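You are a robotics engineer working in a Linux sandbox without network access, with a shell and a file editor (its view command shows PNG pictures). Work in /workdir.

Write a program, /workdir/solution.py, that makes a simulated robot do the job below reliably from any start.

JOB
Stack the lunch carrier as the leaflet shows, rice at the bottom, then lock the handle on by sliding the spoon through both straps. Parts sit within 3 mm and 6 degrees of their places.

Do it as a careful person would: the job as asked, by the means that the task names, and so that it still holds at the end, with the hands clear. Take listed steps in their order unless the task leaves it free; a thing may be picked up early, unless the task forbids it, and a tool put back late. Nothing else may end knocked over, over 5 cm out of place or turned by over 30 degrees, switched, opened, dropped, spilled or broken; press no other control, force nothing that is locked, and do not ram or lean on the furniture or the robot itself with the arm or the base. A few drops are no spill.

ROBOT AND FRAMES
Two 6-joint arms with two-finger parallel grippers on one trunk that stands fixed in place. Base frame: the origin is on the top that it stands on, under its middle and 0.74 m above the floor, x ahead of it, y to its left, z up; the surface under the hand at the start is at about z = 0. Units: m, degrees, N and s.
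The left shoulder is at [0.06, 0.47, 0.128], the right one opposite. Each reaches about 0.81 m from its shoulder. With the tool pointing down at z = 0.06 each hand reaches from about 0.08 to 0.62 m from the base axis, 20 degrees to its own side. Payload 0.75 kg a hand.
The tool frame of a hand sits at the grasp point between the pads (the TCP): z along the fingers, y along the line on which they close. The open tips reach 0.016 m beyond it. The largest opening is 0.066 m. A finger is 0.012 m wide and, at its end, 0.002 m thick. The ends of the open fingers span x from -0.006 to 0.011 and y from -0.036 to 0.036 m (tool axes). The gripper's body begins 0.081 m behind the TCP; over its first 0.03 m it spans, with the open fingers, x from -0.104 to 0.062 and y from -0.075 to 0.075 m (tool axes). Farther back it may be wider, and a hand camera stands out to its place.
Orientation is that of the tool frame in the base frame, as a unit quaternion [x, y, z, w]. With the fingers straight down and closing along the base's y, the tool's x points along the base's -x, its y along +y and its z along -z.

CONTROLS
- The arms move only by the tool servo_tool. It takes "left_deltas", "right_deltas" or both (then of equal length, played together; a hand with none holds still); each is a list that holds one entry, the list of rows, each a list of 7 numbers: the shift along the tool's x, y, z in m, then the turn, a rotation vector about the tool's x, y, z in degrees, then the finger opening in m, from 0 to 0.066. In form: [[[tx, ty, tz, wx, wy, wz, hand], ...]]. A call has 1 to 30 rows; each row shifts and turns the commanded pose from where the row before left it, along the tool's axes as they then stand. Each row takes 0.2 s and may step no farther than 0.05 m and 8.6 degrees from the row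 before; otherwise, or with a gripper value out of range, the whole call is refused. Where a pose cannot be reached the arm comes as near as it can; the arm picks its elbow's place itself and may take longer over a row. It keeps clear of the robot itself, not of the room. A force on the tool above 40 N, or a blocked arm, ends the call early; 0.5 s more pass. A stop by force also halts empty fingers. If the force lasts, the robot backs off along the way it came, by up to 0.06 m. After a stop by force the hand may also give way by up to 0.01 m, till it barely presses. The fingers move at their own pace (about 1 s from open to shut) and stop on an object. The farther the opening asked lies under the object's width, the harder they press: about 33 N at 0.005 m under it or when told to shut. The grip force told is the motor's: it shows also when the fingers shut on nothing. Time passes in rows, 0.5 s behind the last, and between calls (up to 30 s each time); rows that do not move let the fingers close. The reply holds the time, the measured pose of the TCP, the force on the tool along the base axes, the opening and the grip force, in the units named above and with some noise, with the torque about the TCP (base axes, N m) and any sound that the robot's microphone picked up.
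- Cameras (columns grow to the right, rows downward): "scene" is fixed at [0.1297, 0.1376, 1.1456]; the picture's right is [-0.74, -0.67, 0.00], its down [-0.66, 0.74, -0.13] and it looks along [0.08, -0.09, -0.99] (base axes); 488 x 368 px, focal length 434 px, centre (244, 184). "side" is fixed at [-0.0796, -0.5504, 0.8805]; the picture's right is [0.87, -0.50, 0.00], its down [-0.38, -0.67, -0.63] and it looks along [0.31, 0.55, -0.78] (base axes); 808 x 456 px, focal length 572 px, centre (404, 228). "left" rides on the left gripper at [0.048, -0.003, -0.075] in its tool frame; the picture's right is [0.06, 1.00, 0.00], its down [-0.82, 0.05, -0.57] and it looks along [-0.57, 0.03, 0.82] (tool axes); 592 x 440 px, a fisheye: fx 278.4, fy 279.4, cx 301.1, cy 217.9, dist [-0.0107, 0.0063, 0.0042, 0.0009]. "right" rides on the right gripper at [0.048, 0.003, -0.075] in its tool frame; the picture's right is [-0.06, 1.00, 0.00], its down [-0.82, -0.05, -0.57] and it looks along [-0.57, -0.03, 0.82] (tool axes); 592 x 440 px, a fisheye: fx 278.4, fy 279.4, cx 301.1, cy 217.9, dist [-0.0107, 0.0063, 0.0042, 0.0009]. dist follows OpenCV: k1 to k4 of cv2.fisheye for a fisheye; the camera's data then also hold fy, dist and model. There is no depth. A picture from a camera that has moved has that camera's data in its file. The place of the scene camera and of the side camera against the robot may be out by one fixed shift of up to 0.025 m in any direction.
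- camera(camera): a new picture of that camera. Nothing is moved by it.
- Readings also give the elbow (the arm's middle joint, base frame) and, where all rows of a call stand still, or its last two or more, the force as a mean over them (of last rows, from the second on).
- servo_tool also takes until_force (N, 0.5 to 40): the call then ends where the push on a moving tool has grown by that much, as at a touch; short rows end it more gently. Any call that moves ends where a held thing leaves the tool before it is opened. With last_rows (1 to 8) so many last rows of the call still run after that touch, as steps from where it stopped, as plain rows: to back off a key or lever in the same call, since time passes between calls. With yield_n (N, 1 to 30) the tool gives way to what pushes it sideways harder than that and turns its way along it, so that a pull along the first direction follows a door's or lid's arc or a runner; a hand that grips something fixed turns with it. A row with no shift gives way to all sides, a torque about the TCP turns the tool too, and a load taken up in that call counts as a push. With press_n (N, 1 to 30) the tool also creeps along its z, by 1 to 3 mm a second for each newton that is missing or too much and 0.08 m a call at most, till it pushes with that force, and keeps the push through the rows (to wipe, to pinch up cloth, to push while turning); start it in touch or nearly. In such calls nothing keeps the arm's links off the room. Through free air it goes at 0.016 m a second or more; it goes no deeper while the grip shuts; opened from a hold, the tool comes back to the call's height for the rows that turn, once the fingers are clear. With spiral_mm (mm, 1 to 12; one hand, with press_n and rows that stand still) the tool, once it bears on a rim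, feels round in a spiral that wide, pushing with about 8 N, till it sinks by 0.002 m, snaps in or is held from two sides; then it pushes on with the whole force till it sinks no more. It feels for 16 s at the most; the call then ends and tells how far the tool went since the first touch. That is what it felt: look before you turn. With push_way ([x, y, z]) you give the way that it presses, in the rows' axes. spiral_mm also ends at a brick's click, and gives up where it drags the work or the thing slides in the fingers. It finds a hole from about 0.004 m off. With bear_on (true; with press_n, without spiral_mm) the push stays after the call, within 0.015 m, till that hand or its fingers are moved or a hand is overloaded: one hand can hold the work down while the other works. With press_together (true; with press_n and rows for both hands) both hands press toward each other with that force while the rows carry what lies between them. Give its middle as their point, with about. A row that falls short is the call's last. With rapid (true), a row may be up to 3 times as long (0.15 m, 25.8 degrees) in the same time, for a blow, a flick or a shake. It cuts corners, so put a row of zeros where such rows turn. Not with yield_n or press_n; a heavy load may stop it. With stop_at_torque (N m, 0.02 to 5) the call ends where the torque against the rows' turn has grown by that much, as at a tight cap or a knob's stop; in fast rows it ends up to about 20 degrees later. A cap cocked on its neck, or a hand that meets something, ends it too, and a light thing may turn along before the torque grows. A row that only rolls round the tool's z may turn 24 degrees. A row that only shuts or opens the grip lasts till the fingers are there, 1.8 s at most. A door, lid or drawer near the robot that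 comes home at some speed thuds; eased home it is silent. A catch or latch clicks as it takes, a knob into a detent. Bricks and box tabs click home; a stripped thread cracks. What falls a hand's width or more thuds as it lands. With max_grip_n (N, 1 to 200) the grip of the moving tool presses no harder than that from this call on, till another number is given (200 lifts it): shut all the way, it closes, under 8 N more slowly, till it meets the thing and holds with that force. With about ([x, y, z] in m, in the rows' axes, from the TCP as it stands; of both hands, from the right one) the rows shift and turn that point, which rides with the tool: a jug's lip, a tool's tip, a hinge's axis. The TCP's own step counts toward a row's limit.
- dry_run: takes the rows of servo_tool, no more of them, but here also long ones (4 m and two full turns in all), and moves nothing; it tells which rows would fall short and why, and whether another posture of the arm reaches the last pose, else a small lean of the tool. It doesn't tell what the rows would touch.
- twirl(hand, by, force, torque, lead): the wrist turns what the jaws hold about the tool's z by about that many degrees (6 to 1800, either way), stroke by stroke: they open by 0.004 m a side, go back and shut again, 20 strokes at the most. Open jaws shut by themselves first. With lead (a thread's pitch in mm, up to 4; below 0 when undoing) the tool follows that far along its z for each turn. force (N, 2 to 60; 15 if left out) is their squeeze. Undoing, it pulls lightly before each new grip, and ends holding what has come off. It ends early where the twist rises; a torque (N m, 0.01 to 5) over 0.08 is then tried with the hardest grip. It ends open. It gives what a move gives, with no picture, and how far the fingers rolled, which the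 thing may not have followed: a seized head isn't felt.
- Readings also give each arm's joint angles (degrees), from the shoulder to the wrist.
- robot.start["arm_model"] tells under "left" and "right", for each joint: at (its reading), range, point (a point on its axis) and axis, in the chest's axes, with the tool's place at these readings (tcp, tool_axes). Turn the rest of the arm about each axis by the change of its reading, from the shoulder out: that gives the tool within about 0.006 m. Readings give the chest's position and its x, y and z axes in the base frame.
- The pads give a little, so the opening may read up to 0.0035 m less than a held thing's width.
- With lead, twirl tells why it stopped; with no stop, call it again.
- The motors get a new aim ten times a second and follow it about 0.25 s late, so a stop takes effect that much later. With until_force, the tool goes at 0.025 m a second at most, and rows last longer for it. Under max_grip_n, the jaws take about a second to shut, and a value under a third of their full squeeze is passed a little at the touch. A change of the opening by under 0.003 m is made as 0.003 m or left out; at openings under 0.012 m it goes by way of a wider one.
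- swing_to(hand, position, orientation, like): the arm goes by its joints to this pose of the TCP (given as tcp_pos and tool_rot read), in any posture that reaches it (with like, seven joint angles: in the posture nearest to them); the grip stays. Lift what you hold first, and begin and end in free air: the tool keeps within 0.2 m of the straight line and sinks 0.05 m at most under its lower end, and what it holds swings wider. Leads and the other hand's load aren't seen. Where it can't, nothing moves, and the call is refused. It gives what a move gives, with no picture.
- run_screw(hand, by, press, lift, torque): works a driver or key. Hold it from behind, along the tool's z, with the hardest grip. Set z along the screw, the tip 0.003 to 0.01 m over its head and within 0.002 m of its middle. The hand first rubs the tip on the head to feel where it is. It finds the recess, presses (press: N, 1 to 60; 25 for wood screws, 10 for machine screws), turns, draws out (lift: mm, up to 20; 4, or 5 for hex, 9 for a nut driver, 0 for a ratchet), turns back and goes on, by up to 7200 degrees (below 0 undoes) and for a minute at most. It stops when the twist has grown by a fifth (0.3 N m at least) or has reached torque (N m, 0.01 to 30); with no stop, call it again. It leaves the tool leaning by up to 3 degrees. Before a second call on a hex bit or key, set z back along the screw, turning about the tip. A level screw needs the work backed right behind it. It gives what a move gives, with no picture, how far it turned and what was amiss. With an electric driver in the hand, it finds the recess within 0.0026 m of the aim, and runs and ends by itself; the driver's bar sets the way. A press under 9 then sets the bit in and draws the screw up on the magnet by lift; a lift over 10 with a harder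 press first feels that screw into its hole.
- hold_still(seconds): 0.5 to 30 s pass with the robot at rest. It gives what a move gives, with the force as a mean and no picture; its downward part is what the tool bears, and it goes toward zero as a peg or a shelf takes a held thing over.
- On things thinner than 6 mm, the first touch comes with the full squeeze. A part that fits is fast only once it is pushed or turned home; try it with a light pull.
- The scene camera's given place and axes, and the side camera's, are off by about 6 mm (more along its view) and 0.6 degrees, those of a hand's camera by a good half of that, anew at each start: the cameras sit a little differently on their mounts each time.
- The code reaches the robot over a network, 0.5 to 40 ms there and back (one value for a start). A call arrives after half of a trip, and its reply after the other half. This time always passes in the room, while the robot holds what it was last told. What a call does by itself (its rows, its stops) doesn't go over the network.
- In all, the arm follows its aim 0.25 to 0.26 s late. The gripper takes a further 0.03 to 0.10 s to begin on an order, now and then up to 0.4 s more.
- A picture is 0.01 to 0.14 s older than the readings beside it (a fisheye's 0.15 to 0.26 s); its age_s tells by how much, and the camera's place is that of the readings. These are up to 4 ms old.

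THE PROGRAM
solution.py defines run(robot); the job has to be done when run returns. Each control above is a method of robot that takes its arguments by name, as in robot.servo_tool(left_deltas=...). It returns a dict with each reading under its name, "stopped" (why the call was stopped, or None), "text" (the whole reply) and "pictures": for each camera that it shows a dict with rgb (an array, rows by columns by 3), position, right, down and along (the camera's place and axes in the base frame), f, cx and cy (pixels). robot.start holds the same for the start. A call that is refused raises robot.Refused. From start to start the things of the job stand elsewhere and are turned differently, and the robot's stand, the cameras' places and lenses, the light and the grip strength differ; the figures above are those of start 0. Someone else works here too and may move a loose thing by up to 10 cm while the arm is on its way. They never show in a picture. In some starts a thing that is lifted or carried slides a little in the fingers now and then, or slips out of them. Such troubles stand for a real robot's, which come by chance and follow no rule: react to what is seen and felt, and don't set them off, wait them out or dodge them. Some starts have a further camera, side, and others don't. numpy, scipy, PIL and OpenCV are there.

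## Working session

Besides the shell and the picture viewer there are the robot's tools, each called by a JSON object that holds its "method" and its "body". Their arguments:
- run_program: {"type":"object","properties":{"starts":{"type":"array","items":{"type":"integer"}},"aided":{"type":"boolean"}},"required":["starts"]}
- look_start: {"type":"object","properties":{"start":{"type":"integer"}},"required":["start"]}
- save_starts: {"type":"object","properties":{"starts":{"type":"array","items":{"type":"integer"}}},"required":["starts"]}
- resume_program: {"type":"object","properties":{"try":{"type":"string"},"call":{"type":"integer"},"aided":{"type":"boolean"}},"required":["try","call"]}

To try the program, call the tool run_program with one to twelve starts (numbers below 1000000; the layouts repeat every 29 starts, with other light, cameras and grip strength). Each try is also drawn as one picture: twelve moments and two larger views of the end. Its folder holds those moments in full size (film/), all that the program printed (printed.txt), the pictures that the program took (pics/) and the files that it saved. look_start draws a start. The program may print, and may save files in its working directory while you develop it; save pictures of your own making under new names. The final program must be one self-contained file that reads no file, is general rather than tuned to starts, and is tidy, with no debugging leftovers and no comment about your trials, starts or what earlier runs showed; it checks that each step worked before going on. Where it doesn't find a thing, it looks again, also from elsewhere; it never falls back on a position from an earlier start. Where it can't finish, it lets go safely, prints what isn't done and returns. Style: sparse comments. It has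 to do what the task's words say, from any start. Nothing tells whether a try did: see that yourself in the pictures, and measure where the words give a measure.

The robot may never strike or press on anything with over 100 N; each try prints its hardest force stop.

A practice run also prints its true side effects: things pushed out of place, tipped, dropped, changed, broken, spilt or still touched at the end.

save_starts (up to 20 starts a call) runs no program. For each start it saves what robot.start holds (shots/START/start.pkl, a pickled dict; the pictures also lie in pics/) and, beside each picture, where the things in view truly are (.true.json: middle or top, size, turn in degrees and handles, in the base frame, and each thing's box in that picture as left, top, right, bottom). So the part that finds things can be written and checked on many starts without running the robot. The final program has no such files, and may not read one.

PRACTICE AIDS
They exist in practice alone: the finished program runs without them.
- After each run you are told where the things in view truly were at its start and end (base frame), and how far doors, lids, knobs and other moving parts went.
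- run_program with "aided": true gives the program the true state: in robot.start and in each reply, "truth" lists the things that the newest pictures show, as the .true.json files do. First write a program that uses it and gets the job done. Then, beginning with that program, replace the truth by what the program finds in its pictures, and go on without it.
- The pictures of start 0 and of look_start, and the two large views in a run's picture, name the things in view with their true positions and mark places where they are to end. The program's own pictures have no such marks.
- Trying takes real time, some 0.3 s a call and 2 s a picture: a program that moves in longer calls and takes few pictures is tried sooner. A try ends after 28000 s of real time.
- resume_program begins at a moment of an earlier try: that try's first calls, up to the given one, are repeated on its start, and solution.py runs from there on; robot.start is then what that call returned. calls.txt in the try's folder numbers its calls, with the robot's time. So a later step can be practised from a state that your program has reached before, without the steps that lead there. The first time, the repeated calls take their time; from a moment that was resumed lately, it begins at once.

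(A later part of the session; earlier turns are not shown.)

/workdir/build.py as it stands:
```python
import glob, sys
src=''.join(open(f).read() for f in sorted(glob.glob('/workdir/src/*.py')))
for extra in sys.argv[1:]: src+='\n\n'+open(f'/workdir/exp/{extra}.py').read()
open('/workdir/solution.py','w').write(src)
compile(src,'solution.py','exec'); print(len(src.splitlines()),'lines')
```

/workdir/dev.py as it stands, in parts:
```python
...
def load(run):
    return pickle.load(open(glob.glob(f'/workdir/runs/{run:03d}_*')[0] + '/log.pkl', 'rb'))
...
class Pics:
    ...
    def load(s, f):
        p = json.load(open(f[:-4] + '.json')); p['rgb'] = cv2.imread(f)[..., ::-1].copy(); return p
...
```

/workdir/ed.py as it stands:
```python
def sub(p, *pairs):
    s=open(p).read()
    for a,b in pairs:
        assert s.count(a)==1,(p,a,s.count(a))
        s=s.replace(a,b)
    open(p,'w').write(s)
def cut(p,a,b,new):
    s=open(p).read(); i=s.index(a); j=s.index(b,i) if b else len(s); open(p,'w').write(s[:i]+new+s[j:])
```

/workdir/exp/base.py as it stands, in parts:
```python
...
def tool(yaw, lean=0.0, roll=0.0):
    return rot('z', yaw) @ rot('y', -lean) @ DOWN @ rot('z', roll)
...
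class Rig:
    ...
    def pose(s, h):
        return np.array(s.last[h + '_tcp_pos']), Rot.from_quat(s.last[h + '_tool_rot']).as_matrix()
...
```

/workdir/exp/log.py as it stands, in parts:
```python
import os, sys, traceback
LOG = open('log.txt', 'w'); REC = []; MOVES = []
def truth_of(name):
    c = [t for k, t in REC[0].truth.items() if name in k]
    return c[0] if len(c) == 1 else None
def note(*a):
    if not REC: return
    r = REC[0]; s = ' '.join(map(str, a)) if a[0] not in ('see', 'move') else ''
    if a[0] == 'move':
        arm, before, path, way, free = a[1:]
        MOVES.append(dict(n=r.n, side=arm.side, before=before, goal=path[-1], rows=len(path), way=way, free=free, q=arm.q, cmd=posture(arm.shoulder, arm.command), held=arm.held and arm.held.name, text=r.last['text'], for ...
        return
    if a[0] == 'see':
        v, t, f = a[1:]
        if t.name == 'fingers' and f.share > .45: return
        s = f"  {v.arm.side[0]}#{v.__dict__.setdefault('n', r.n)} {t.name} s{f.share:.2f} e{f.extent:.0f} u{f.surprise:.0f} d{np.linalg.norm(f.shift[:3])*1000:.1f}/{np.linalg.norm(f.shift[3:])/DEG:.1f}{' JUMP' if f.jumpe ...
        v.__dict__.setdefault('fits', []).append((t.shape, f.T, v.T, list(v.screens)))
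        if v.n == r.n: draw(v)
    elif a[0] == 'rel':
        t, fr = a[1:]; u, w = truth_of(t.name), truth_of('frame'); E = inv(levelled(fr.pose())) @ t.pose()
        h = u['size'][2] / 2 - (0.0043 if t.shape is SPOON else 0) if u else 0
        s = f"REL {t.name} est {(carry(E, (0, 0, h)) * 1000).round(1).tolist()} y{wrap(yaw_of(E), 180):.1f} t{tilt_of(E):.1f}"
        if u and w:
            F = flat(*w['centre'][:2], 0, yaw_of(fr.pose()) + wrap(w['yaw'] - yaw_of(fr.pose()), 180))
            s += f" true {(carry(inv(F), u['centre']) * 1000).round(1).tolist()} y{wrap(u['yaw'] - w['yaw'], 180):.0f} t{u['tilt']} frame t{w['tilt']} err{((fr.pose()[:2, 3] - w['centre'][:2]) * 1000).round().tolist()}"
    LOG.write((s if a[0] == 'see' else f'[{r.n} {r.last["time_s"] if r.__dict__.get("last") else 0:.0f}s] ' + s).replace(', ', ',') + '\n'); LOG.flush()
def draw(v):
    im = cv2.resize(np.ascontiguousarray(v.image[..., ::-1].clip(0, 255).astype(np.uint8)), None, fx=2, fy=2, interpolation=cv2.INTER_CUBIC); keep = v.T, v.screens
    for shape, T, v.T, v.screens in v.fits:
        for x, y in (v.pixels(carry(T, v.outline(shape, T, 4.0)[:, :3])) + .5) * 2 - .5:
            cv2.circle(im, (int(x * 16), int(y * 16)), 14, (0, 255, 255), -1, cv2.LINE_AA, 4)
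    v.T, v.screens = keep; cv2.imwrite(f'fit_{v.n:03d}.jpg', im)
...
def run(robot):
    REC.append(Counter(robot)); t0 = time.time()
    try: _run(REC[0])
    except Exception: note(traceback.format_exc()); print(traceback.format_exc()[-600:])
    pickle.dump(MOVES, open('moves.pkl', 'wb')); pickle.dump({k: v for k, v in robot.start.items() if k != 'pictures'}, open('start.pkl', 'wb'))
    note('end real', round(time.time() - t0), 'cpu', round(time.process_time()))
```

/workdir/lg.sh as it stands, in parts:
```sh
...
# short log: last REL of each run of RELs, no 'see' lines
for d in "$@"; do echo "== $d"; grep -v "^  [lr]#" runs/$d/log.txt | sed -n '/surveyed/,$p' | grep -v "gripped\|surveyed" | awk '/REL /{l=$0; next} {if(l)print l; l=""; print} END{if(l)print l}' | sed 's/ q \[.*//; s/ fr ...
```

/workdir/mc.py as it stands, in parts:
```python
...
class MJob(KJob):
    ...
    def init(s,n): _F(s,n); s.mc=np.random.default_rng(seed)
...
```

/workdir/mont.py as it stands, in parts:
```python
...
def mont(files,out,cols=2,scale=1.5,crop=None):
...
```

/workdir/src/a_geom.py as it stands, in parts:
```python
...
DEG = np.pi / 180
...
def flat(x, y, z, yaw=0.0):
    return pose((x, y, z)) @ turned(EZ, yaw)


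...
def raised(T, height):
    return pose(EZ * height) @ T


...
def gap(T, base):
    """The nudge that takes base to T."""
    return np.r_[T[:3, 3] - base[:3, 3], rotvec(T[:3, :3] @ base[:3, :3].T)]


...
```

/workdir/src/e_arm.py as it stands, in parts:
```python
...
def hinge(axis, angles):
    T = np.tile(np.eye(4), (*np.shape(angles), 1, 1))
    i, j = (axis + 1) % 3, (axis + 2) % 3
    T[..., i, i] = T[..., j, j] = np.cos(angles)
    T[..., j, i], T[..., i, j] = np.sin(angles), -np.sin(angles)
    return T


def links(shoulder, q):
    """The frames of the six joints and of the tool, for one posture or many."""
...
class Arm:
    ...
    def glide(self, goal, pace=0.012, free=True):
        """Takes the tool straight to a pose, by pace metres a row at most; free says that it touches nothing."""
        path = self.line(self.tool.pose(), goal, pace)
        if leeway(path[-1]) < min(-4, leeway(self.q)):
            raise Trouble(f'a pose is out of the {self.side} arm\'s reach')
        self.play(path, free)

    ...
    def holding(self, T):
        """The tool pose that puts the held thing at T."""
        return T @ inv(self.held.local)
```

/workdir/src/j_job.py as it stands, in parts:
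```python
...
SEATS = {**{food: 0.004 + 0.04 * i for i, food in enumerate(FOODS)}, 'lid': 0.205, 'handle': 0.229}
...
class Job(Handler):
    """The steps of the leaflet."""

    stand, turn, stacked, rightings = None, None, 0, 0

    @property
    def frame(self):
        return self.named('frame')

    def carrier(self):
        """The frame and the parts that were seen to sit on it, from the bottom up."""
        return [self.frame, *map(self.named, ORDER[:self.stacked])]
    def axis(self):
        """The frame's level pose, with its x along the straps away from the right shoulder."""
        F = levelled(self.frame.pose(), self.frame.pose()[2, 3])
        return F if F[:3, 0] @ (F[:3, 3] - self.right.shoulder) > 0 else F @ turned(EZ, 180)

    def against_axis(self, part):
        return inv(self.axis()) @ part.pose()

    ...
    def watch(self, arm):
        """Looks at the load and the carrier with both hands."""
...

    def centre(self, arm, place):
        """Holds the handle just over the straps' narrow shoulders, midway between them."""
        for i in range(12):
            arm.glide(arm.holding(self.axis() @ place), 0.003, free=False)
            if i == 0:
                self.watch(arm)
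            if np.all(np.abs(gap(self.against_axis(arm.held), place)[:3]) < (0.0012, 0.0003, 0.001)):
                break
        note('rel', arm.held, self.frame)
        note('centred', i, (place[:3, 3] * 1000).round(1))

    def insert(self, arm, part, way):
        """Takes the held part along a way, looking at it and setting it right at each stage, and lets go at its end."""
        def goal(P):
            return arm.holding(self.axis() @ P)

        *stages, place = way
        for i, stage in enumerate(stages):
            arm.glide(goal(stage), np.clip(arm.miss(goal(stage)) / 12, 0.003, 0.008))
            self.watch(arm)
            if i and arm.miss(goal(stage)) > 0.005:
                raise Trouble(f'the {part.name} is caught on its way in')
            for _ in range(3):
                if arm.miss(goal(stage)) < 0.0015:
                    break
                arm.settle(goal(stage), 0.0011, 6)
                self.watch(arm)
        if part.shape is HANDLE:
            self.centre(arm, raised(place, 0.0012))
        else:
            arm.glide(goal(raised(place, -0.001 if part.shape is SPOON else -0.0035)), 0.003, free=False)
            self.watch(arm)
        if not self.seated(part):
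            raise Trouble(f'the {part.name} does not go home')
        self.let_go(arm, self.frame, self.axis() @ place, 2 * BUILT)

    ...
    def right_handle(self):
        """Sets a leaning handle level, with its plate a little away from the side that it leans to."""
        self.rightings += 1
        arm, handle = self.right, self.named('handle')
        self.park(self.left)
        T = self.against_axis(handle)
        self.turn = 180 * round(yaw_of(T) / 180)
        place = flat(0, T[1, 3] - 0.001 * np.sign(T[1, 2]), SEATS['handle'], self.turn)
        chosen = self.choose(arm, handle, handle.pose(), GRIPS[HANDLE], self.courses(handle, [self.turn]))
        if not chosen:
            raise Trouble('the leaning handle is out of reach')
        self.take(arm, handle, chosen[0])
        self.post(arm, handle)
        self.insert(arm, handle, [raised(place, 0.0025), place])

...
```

{"method": "run_program", "body": {"starts": [13,15,17,18,19,20], "aided": true}}

```text
start 13: the program ran to its end; ended at 968 s after 643 calls; force stops 0; side effects: none; picture: runs/017_start13/film.png
truly, at the start (base frame, m): carrier frame middle [0.311, 0.08, 0.124], turned -91.0 degrees; rice tier middle [0.43, 0.263, 0.031], turned -36.0 degrees; sambar tier middle [0.204, -0.075, 0.03], turned 36.0 degrees; kootu tier middle [0.292, 0.469, 0.031], turned 171.0 degrees; beans tier middle [0.26, 0.228, 0.031], turned -87.0 degrees; beetroot tier middle [0.489, 0.433, 0.029], turned 79.0 degrees; carrier lid middle [0.261, -0.296, 0.02], turned 123.0 degrees; carrier handle middle [0.385, -0.115, 0.037], turned -90.0 degrees; locking spoon middle [0.453, -0.222, 0.019], turned -90.0 degrees; draining board middle [0.345, -0.185, 0.01], turned -90.0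 degrees; lunch carrier leaflet middle [0.633, 0.084, 0.133], turned -89.0 degrees; draining board middle [0.345, 0.345, 0.004], turned -90.0 degrees
truly, at the end (base frame, m): carrier frame middle [0.285, 0.046, 0.124], turned -113.0 degrees; rice tier middle [0.285, 0.045, 0.027], turned 67.0 degrees; sambar tier middle [0.285, 0.045, 0.067], turned 67.0 degrees; kootu tier middle [0.286, 0.045, 0.107], turned -113.0 degrees; beans tier middle [0.286, 0.045, 0.147], turned 67.0 degrees; beetroot tier middle [0.286, 0.044, 0.187], turned 67.0 degrees; carrier lid middle [0.286, 0.045, 0.216], turned -50.0 degrees; carrier handle middle [0.285, 0.046, 0.258], turned -113.0 degrees; locking spoon middle [0.279, 0.027, 0.231], turned -113.0 degrees; draining board middle [0.345, 0.345, 0.004], turned -90.0 degrees; draining board middle [0.345, -0.185, 0.01], turned -90.0 degrees; spice box lid middle [0.4, -0.38, -0.142], turned -90.0 degrees; draining board middle [0.35, -0.38, -0.176], turned -90.0 degrees; lunch carrier leaflet middle [0.633, 0.084, 0.133], turned -89.0 degrees
the left arm stopped in row 6 (left hand): the held thing left the tool; the commanded pose is now the measured one
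the carrier is stacked and locked

start 15: the program ran to its end; ended at 814 s after 490 calls; force stops 0; side effects: none; picture: runs/017_start15/film.png
truly, at the start (base frame, m): carrier frame middle [0.251, 0.074, 0.124], turned 24.0 degrees; rice tier middle [0.412, 0.242, 0.031], turned -105.0 degrees; sambar tier middle [0.225, -0.142, 0.031], turned -178.0 degrees; kootu tier middle [0.309, 0.511, 0.03], turned -6.0 degrees; beans tier middle [0.26, 0.272, 0.031], turned -92.0 degrees; beetroot tier middle [0.48, 0.469, 0.03], turned -87.0 degrees; carrier lid middle [0.358, -0.344, 0.02], turned 8.0 degrees; carrier handle middle [0.369, -0.119, 0.037], turned -82.0 degrees; locking spoon middle [0.452, -0.216, 0.019], turned -82.0 degrees; draining board middle [0.34, -0.194, 0.01], turned -82.0 degrees; lunch carrier leaflet middle [0.639, 0.102, 0.133], turned -91.0 degrees; draining board middle [0.334, 0.35, 0.004], turned -92.0 degrees
truly, at the end (base frame, m): carrier frame middle [0.29, 0.038, 0.124], turned 66.0 degrees; rice tier middle [0.29, 0.037, 0.027], turned -114.0 degrees; sambar tier middle [0.29, 0.036, 0.067], turned -114.0 degrees; kootu tier middle [0.291, 0.037, 0.107], turned 66.0 degrees; beans tier middle [0.291, 0.037, 0.147], turned 66.0 degrees; beetroot tier middle [0.291, 0.038, 0.187], turned 66.0 degrees; carrier lid middle [0.29, 0.038, 0.216], turned -164.0 degrees; carrier handle middle [0.29, 0.038, 0.258], turned -114.0 degrees; locking spoon middle [0.281, 0.019, 0.231], turned -114.0 degrees; draining board middle [0.334, 0.35, 0.004], turned -92.0 degrees; draining board middle [0.34, -0.194, 0.01], turned -82.0 degrees; lunch carrier leaflet middle [0.639, 0.102, 0.133], turned -91.0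 degrees; draining board middle [0.35, -0.38, -0.176], turned -90.0 degrees
the right arm stopped in row 7 (right hand): the held thing left the tool; the commanded pose is now the measured one
the left arm stopped in row 13 (left hand): the held thing left the tool; the commanded pose is now the measured one
the carrier is stacked and locked

start 17: the program ran to its end; ended at 856 s after 545 calls; force stops 0; side effects: none; picture: runs/017_start17/film.png
truly, at the start (base frame, m): carrier frame middle [0.352, 0.08, 0.124], turned -11.0 degrees; rice tier middle [0.417, 0.265, 0.031], turned -90.0 degrees; sambar tier middle [0.254, -0.085, 0.031], turned -107.0 degrees; kootu tier middle [0.253, 0.402, 0.031], turned 1.0 degrees; beans tier middle [0.201, 0.218, 0.029], turned -83.0 degrees; beetroot tier middle [0.45, 0.51, 0.029], turned 107.0 degrees; carrier lid middle [0.347, -0.273, 0.02], turned 115.0 degrees; carrier handle middle [0.385, -0.115, 0.037], turned -90.0 degrees; locking spoon middle [0.453, -0.222, 0.019], turned -90.0 degrees; draining board middle [0.345, -0.185, 0.01], turned -90.0 degrees; lunch carrier leaflet middle [0.621, 0.14, 0.133], turned -86.0 degrees; draining board middle [0.345, 0.345, 0.004], turned -90.0 degrees
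truly, at the end (base frame, m): carrier frame middle [0.272, 0.05, 0.124], turned 68.0 degrees; rice tier middle [0.273, 0.05, 0.027], turned -112.0 degrees; sambar tier middle [0.273, 0.049, 0.067], turned -112.0 degrees; kootu tier middle [0.273, 0.05, 0.107], turned -112.0 degrees; beans tier middle [0.274, 0.05, 0.147], turned -112.0 degrees; beetroot tier middle [0.273, 0.051, 0.187], turned -112.0 degrees; carrier lid middle [0.273, 0.052, 0.216], turned 45.0 degrees; carrier handle middle [0.273, 0.05, 0.258], turned -113.0 degrees; locking spoon middle [0.264, 0.031, 0.231], turned -113.0 degrees; draining board middle [0.345, 0.345, 0.004], turned -90.0 degrees; draining board middle [0.345, -0.185, 0.01], turned -90.0 degrees; lunch carrier leaflet middle [0.621, 0.14, 0.133], turned -86.0 degrees
the handle is caught on its way in
the carrier is stacked and locked

start 18: the program ran to its end; ended at 996 s after 639 calls; force stops 0; side effects: none; picture: runs/017_start18/film.png
truly, at the start (base frame, m): carrier frame middle [0.333, 0.097, 0.124], turned -72.0 degrees; rice tier middle [0.412, 0.276, 0.031], turned -87.0 degrees; sambar tier middle [0.222, -0.1, 0.031], turned -6.0 degrees; kootu tier middle [0.285, 0.452, 0.031], turned -125.0 degrees; beans tier middle [0.23, 0.269, 0.031], turned 120.0 degrees; beetroot tier middle [0.476, 0.499, 0.029], turned 154.0 degrees; carrier lid middle [0.265, -0.338, 0.02], turned -16.0 degrees; carrier handle middle [0.361, -0.072, 0.037], turned 98.0 degrees; locking spoon middle [0.449, -0.228, 0.019], turned -88.0 degrees; draining board middle [0.34, -0.194, 0.01], turned -88.0 degrees; lunch carrier leaflet middle [0.615, 0.158, 0.133], turned -84.0 degrees; draining board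 middle [0.336, 0.352, 0.004], turned -87.0 degrees
truly, at the end (base frame, m): carrier frame middle [0.271, 0.042, 0.124], turned -113.0 degrees; rice tier middle [0.271, 0.041, 0.027], turned -113.0 degrees; sambar tier middle [0.271, 0.04, 0.067], turned -113.0 degrees; kootu tier middle [0.272, 0.041, 0.107], turned 67.0 degrees; beans tier middle [0.271, 0.041, 0.147], turned -113.0 degrees; beetroot tier middle [0.271, 0.042, 0.187], turned 67.0 degrees; carrier lid middle [0.27, 0.042, 0.216], turned 110.0 degrees; carrier handle middle [0.271, 0.042, 0.258], turned 68.0 degrees; locking spoon middle [0.262, 0.021, 0.231], turned -113.0 degrees; draining board middle [0.336, 0.352, 0.004], turned -87.0 degrees; draining board middle [0.34, -0.194, 0.01], turned -88.0 degrees; lunch carrier leaflet middle [0.615, 0.158, 0.133], turned -84.0 degrees
the carrier is stacked and locked

start 19: the program ran to its end; ended at 756 s after 452 calls; force stops 0; side effects: none; picture: runs/017_start19/film.png
truly, at the start (base frame, m): carrier frame middle [0.247, 0.076, 0.124], turned 98.0 degrees; rice tier middle [0.407, 0.255, 0.031], turned -90.0 degrees; sambar tier middle [0.206, -0.079, 0.03], turned 179.0 degrees; kootu tier middle [0.26, 0.444, 0.031], turned -44.0 degrees; beans tier middle [0.236, 0.246, 0.031], turned 58.0 degrees; beetroot tier middle [0.476, 0.482, 0.03], turned 37.0 degrees; carrier lid middle [0.26, -0.314, 0.02], turned 93.0 degrees; carrier handle middle [0.385, -0.115, 0.037], turned -90.0 degrees; locking spoon middle [0.453, -0.223, 0.019], turned -90.0 degrees; draining board middle [0.345, -0.185, 0.01], turned -90.0 degrees; lunch carrier leaflet middle [0.614, 0.119, 0.133], turned -94.0 degrees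; draining board middle [0.335, 0.335, 0.004], turned -90.0 degrees
truly, at the end (base frame, m): carrier frame middle [0.28, 0.038, 0.124], turned 66.0 degrees; rice tier middle [0.28, 0.037, 0.027], turned -114.0 degrees; sambar tier middle [0.281, 0.037, 0.067], turned -114.0 degrees; kootu tier middle [0.28, 0.037, 0.107], turned 66.0 degrees; beans tier middle [0.28, 0.038, 0.147], turned -114.0 degrees; beetroot tier middle [0.28, 0.037, 0.187], turned -114.0 degrees; carrier lid middle [0.28, 0.037, 0.216], turned -94.0 degrees; carrier handle middle [0.282, 0.038, 0.257], turned -114.0 degrees; locking spoon middle [0.272, 0.017, 0.23], turned -114.0 degrees; draining board middle [0.335, 0.335, 0.004], turned -90.0 degrees; draining board middle [0.345, -0.185, 0.01], turned -90.0 degrees; lunch carrier leaflet middle [0.614, 0.119, 0.133], turned -94.0 degrees; draining board middle [0.35, -0.38, -0.176], turned -90.0 degrees
the sambar is not where it was
the spoon does not sit in its place
the carrier is stacked and locked

start 20: the program ran to its end; ended at 734 s after 442 calls; force stops 0; side effects: none; picture: runs/017_start20/film.png
truly, at the start (base frame, m): carrier frame middle [0.31, 0.08, 0.124], turned -90.0 degrees; rice tier middle [0.417, 0.265, 0.031], turned -90.0 degrees; sambar tier middle [0.207, -0.093, 0.031], turned 4.0 degrees; kootu tier middle [0.236, 0.465, 0.031], turned -108.0 degrees; beans tier middle [0.179, 0.229, 0.027], turned -100.0 degrees; beetroot tier middle [0.423, 0.498, 0.031], turned -103.0 degrees; carrier lid middle [0.251, -0.284, 0.02], turned 9.0 degrees; carrier handle middle [0.376, -0.093, 0.037], turned -91.0 degrees; locking spoon middle [0.443, -0.201, 0.019], turned -91.0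 degrees; draining board middle [0.335, -0.162, 0.01], turned -91.0 degrees; lunch carrier leaflet middle [0.631, 0.161, 0.133], turned -89.0 degrees; draining board middle [0.345, 0.345, 0.004], turned -90.0 degrees
truly, at the end (base frame, m): carrier frame middle [0.282, 0.061, 0.124], turned -112.0 degrees; rice tier middle [0.283, 0.06, 0.027], turned 67.0 degrees; sambar tier middle [0.283, 0.06, 0.067], turned 67.0 degrees; kootu tier middle [0.283, 0.06, 0.107], turned 67.0 degrees; beans tier middle [0.283, 0.06, 0.147], turned 67.0 degrees; beetroot tier middle [0.284, 0.06, 0.187], turned 68.0 degrees; carrier lid middle [0.284, 0.061, 0.216], turned 168.0 degrees; carrier handle middle [0.285, 0.061, 0.257], turned -112.0 degrees; locking spoon middle [0.274, 0.041, 0.23], turned -112.0 degrees; draining board middle [0.345, 0.345, 0.004], turned -90.0 degrees; draining board middle [0.335, -0.162, 0.01], turned -91.0 degrees; lunch carrier leaflet middle [0.631, 0.161, 0.133], turned -89.0 degrees
the carrier is not where it was
the carrier is stacked and locked
```

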